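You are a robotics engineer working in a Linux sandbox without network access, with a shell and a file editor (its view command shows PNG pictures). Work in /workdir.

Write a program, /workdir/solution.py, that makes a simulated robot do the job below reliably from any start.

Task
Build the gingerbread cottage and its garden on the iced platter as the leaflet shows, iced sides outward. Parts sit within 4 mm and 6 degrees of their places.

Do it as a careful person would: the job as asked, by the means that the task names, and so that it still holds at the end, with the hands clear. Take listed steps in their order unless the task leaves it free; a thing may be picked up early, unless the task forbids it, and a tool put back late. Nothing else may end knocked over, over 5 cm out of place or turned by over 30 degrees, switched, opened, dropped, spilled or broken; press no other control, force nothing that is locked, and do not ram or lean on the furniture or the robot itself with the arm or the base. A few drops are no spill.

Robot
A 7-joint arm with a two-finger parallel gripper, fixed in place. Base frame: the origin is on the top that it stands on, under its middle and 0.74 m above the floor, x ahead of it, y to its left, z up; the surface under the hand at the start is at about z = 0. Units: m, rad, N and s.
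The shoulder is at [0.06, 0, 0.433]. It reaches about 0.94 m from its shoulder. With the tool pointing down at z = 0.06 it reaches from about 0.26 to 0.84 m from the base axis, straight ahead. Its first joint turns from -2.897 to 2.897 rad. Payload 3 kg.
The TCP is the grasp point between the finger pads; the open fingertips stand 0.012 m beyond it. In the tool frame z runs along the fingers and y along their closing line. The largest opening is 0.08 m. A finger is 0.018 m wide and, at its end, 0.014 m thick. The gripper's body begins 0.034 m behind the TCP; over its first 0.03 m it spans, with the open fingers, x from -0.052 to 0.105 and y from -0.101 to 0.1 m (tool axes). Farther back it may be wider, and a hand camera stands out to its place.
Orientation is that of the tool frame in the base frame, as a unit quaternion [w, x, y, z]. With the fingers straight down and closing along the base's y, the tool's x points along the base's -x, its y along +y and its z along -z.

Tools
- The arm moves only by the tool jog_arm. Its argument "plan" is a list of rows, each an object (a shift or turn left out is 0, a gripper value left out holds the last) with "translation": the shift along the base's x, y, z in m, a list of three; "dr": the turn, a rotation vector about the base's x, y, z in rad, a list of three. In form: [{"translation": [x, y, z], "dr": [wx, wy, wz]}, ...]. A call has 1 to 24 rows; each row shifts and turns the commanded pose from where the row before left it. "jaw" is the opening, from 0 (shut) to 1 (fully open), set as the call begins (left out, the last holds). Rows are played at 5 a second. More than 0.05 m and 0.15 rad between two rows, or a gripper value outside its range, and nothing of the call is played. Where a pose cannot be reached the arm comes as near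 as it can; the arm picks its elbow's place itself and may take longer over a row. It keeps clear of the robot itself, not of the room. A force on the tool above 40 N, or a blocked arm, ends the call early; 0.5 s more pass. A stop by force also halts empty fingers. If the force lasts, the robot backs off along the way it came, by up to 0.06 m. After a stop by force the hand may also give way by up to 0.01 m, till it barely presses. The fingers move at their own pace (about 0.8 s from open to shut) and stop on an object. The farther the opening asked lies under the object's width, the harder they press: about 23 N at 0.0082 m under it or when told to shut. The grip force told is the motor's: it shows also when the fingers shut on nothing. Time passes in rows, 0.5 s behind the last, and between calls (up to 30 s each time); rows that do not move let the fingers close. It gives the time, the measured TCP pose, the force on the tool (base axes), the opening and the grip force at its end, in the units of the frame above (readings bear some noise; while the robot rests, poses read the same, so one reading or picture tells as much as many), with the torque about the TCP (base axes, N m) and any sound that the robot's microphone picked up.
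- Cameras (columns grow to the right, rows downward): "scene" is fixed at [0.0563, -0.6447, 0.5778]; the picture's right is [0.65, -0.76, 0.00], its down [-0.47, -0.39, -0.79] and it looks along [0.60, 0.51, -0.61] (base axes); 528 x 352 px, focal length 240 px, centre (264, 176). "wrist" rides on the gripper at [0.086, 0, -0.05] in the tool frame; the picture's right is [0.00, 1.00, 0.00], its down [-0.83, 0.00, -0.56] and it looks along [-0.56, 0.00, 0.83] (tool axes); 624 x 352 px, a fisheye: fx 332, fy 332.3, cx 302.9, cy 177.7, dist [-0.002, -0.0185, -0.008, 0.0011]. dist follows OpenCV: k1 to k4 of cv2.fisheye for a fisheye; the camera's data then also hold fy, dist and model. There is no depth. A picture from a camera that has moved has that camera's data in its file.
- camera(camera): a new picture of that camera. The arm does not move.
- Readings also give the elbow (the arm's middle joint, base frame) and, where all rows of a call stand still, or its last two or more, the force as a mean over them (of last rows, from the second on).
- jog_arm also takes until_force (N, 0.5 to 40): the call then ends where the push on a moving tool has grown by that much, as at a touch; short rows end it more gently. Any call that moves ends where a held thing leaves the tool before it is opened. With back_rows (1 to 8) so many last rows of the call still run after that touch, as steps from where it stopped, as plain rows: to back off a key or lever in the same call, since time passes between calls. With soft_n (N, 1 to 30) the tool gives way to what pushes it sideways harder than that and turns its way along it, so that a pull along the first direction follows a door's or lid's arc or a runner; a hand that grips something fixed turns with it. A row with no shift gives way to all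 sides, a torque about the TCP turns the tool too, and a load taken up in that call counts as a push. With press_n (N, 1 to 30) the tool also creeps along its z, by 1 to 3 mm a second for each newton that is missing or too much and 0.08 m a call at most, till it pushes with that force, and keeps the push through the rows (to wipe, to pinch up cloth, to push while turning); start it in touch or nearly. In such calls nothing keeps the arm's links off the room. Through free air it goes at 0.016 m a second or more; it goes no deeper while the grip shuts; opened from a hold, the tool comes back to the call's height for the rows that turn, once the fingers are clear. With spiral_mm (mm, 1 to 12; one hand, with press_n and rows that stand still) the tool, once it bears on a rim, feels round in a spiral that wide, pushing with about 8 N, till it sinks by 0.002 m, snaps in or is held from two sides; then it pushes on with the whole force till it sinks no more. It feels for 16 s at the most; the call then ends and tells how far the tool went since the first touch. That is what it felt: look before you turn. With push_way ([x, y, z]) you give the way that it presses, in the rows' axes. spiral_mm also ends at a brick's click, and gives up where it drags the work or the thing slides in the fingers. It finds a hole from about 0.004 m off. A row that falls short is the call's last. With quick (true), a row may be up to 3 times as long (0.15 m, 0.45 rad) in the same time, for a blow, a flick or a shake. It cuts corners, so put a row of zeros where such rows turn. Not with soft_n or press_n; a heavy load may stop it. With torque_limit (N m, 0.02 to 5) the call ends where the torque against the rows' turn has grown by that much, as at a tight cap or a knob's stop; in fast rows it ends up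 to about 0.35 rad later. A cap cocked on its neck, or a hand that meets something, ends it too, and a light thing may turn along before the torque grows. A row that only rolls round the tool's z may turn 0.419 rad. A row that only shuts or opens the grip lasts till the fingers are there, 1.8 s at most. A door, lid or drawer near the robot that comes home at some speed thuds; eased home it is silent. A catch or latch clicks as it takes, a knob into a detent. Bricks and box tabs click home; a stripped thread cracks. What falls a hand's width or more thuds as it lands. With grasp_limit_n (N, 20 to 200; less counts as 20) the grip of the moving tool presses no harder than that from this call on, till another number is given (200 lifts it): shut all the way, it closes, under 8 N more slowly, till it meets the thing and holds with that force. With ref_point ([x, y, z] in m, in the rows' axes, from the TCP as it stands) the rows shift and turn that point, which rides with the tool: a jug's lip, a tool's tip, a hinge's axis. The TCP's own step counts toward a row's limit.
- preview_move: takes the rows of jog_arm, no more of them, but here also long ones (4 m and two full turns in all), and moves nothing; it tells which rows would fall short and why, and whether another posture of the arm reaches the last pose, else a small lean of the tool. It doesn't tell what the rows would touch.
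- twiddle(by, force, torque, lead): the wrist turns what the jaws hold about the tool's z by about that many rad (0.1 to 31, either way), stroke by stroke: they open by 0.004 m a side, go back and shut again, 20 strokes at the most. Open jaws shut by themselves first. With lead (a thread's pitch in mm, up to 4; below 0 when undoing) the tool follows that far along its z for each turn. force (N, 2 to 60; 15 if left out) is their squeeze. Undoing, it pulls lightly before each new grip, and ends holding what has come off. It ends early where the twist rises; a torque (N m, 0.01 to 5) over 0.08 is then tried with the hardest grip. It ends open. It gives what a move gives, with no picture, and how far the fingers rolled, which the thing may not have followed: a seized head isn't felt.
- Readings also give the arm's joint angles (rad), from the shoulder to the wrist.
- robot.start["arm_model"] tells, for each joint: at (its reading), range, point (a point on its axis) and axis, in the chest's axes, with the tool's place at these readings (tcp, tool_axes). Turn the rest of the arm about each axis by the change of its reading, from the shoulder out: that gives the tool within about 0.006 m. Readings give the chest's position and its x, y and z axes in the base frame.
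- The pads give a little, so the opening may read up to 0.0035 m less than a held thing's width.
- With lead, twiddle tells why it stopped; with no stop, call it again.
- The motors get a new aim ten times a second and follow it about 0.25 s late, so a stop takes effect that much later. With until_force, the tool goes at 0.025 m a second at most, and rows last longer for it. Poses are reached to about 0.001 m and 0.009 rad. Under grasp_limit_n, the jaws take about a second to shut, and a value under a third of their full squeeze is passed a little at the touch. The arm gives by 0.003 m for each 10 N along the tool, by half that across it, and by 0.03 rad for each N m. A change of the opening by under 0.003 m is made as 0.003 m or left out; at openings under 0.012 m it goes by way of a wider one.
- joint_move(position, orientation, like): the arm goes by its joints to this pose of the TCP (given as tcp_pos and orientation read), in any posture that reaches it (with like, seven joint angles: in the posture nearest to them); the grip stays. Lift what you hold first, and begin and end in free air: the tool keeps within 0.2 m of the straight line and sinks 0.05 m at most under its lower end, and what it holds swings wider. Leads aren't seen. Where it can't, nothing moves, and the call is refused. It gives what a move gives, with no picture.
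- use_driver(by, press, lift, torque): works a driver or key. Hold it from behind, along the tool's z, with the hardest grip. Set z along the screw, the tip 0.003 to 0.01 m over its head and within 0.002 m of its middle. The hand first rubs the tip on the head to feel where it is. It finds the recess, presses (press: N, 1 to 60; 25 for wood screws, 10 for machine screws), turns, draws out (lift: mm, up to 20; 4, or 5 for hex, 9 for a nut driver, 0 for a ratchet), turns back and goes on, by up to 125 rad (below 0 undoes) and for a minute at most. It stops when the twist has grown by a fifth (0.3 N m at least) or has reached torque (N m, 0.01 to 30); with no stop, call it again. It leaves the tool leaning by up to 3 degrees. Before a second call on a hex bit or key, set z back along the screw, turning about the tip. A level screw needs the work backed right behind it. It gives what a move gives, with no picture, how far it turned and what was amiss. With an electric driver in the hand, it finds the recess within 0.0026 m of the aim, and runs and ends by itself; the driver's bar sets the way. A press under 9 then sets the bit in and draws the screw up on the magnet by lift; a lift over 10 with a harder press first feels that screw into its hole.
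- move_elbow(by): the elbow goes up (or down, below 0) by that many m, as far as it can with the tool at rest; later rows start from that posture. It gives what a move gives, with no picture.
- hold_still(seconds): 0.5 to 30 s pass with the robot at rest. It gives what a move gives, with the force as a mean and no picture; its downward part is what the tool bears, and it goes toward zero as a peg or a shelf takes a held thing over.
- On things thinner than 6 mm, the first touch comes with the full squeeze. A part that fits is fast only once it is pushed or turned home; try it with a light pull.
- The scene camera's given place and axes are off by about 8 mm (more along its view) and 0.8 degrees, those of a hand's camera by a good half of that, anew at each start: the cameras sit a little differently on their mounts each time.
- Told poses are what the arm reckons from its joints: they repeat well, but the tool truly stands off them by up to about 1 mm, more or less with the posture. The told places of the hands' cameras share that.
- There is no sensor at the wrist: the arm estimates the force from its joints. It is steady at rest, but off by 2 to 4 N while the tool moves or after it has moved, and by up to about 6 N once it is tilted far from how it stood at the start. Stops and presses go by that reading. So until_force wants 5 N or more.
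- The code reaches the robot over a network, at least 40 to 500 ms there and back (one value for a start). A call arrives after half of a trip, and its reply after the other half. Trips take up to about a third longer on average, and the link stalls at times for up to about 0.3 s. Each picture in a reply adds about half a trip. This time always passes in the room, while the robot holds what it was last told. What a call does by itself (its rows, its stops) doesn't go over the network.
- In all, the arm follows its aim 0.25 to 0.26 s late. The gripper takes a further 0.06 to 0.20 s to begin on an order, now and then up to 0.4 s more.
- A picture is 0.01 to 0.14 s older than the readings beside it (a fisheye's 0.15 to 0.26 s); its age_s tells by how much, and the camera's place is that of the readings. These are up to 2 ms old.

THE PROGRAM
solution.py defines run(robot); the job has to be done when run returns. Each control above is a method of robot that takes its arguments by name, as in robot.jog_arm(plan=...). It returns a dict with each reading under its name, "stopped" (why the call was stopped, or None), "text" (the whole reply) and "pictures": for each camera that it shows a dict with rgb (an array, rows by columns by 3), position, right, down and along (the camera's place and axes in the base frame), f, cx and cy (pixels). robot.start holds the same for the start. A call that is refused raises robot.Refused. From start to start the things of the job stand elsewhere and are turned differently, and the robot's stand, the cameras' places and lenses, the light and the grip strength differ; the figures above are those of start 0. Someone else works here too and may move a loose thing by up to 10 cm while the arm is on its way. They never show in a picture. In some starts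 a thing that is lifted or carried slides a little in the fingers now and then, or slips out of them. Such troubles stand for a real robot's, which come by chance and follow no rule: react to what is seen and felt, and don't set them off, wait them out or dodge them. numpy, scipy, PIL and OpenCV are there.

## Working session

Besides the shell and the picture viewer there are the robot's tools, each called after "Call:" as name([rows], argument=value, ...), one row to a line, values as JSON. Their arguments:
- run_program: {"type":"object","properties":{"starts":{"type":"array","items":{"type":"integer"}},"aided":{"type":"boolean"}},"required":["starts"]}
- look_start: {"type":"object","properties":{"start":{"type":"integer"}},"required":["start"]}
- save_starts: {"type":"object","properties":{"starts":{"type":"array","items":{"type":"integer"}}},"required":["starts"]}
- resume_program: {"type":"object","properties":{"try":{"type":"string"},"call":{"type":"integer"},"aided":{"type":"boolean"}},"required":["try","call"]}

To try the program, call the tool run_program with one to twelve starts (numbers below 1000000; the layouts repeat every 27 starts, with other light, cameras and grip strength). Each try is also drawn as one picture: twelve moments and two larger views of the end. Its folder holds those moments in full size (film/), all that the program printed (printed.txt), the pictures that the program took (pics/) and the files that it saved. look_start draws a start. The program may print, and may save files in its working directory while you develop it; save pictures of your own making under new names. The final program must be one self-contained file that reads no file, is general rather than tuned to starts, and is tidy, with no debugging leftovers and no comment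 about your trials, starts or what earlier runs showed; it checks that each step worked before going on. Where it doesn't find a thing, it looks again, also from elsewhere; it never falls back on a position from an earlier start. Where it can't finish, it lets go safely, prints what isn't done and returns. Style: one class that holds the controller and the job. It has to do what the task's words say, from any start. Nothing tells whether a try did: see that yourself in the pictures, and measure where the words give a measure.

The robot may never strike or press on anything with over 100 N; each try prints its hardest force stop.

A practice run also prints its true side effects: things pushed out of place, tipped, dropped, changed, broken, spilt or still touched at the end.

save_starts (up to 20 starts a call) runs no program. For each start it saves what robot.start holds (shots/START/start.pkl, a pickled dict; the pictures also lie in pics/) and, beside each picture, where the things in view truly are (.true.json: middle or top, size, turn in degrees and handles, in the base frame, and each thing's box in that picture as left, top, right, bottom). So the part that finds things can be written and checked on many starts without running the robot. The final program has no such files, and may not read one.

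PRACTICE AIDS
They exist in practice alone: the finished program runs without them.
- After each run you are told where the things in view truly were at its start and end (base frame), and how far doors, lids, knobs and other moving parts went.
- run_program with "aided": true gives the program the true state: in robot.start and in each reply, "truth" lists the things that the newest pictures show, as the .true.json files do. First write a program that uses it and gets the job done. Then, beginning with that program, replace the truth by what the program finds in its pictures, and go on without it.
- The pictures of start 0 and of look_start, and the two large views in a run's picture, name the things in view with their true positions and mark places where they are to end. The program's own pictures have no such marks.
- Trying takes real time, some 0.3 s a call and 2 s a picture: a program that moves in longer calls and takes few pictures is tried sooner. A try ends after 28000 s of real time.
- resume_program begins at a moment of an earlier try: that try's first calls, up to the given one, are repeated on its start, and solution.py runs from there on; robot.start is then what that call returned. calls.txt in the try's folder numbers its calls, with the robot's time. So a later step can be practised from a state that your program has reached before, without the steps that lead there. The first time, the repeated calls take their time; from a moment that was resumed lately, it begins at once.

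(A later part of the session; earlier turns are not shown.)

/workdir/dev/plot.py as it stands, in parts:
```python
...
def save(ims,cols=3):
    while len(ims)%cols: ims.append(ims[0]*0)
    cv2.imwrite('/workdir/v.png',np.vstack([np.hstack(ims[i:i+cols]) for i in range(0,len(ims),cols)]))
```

```bash
cd /workdir; cmp solution.py final_candidate_1.txt && echo same; ls runs/061_start1016 runs/061_start1016/film | head -30; head -5 runs/061_start1016/calls.txt | cut -c1-200; for d in runs/061_*; do echo $d $(grep -c -i -E "left the|slip|thud" $d/calls.txt) $(grep -c -i "stopped" $d/calls.txt); done; python3 - <<'E'
from PIL import Image
import glob
ims=[Image.open(f).convert('RGB') for f in sorted(glob.glob('/workdir/runs/061_*/film.png'))]
print(ims[0].size)
W,H=ims[0].size
crops=[im.crop((0,int(H*0.55),W,H)) for im in ims]
w,h=crops[0].size; s=900/w; crops=[c.resize((900,int(h*s))) for c in crops]; h=crops[0].size[1]
out=Image.new('RGB',(1800,h*5))
for i,c in enumerate(crops): out.paste(c,((i%2)*900,(i//2)*h))
out.save('/workdir/ends_061.png')
E
```

```text
same
runs/061_start1016:
calls.txt
film
film.png
pics
printed.txt
solution.py

runs/061_start1016/film:
00_0s.png
01_54s.png
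02_136s.png
03_280s.png
04_439s.png
05_680s.png
06_948s.png
07_1168s.png
08_1440s.png
09_1967s.png
10_2421s.png
11_2953s.png
1 1.4 s jog_arm
2 4.5 s jog_arm
3 4.7 s camera
4 9.7 s jog_arm
5 9.8 s camera
runs/061_start1000 0 0
runs/061_start1001 0 0
runs/061_start1003 0 0
runs/061_start1005 0 0
runs/061_start1008 0 0
runs/061_start1009 0 0
runs/061_start1012 0 0
runs/061_start1016 0 0
runs/061_start1019 0 0
runs/061_start1022 0 0
(1280, 1000)
```

View /workdir/ends_061.png

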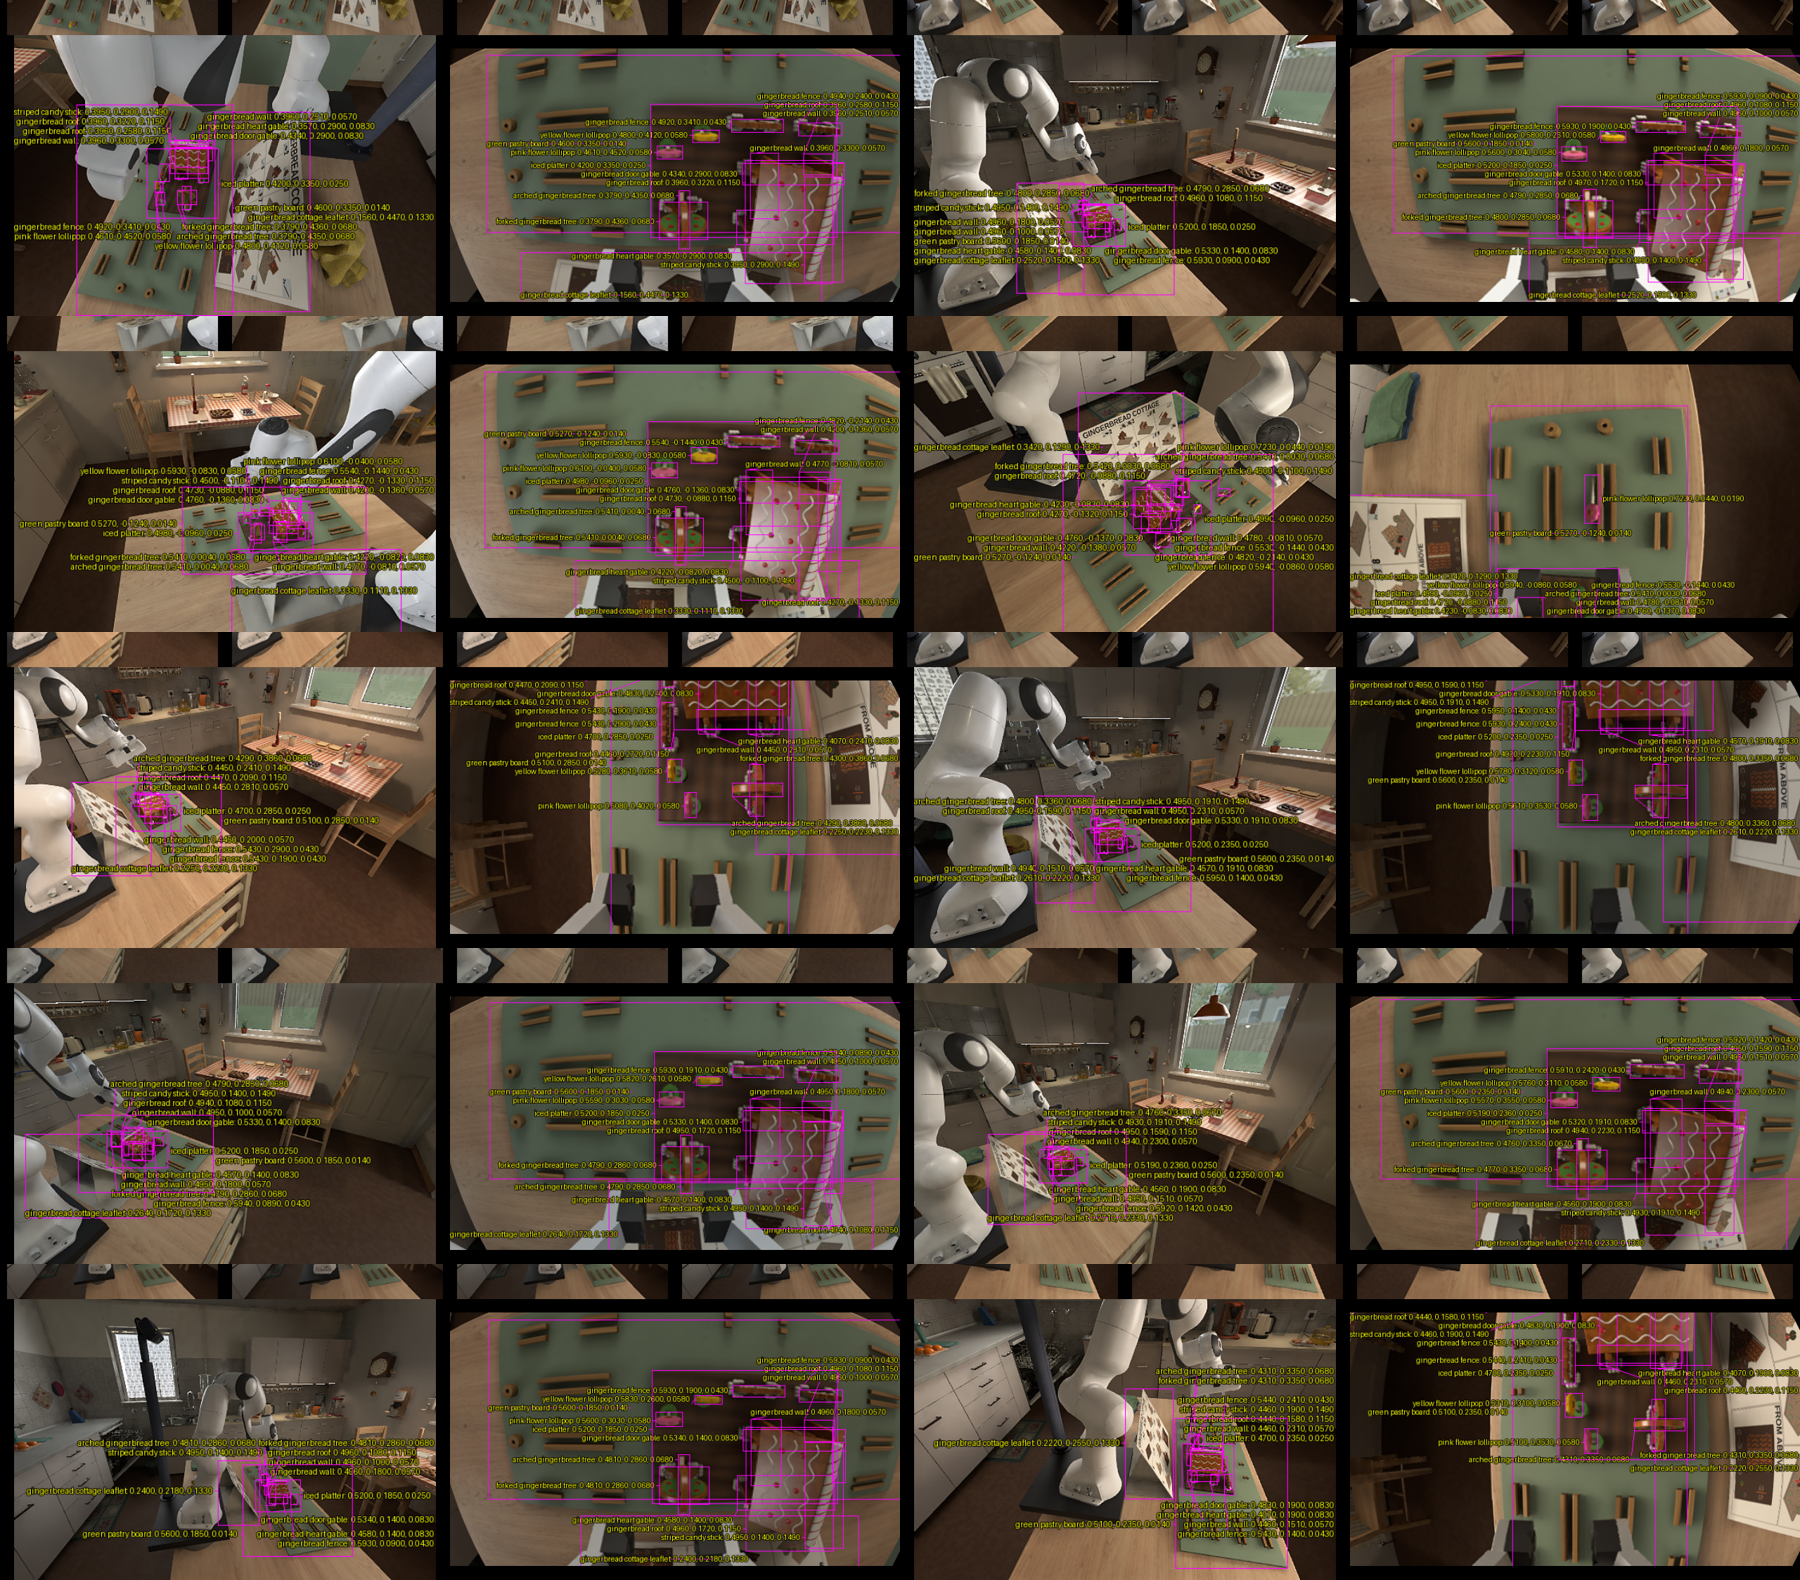

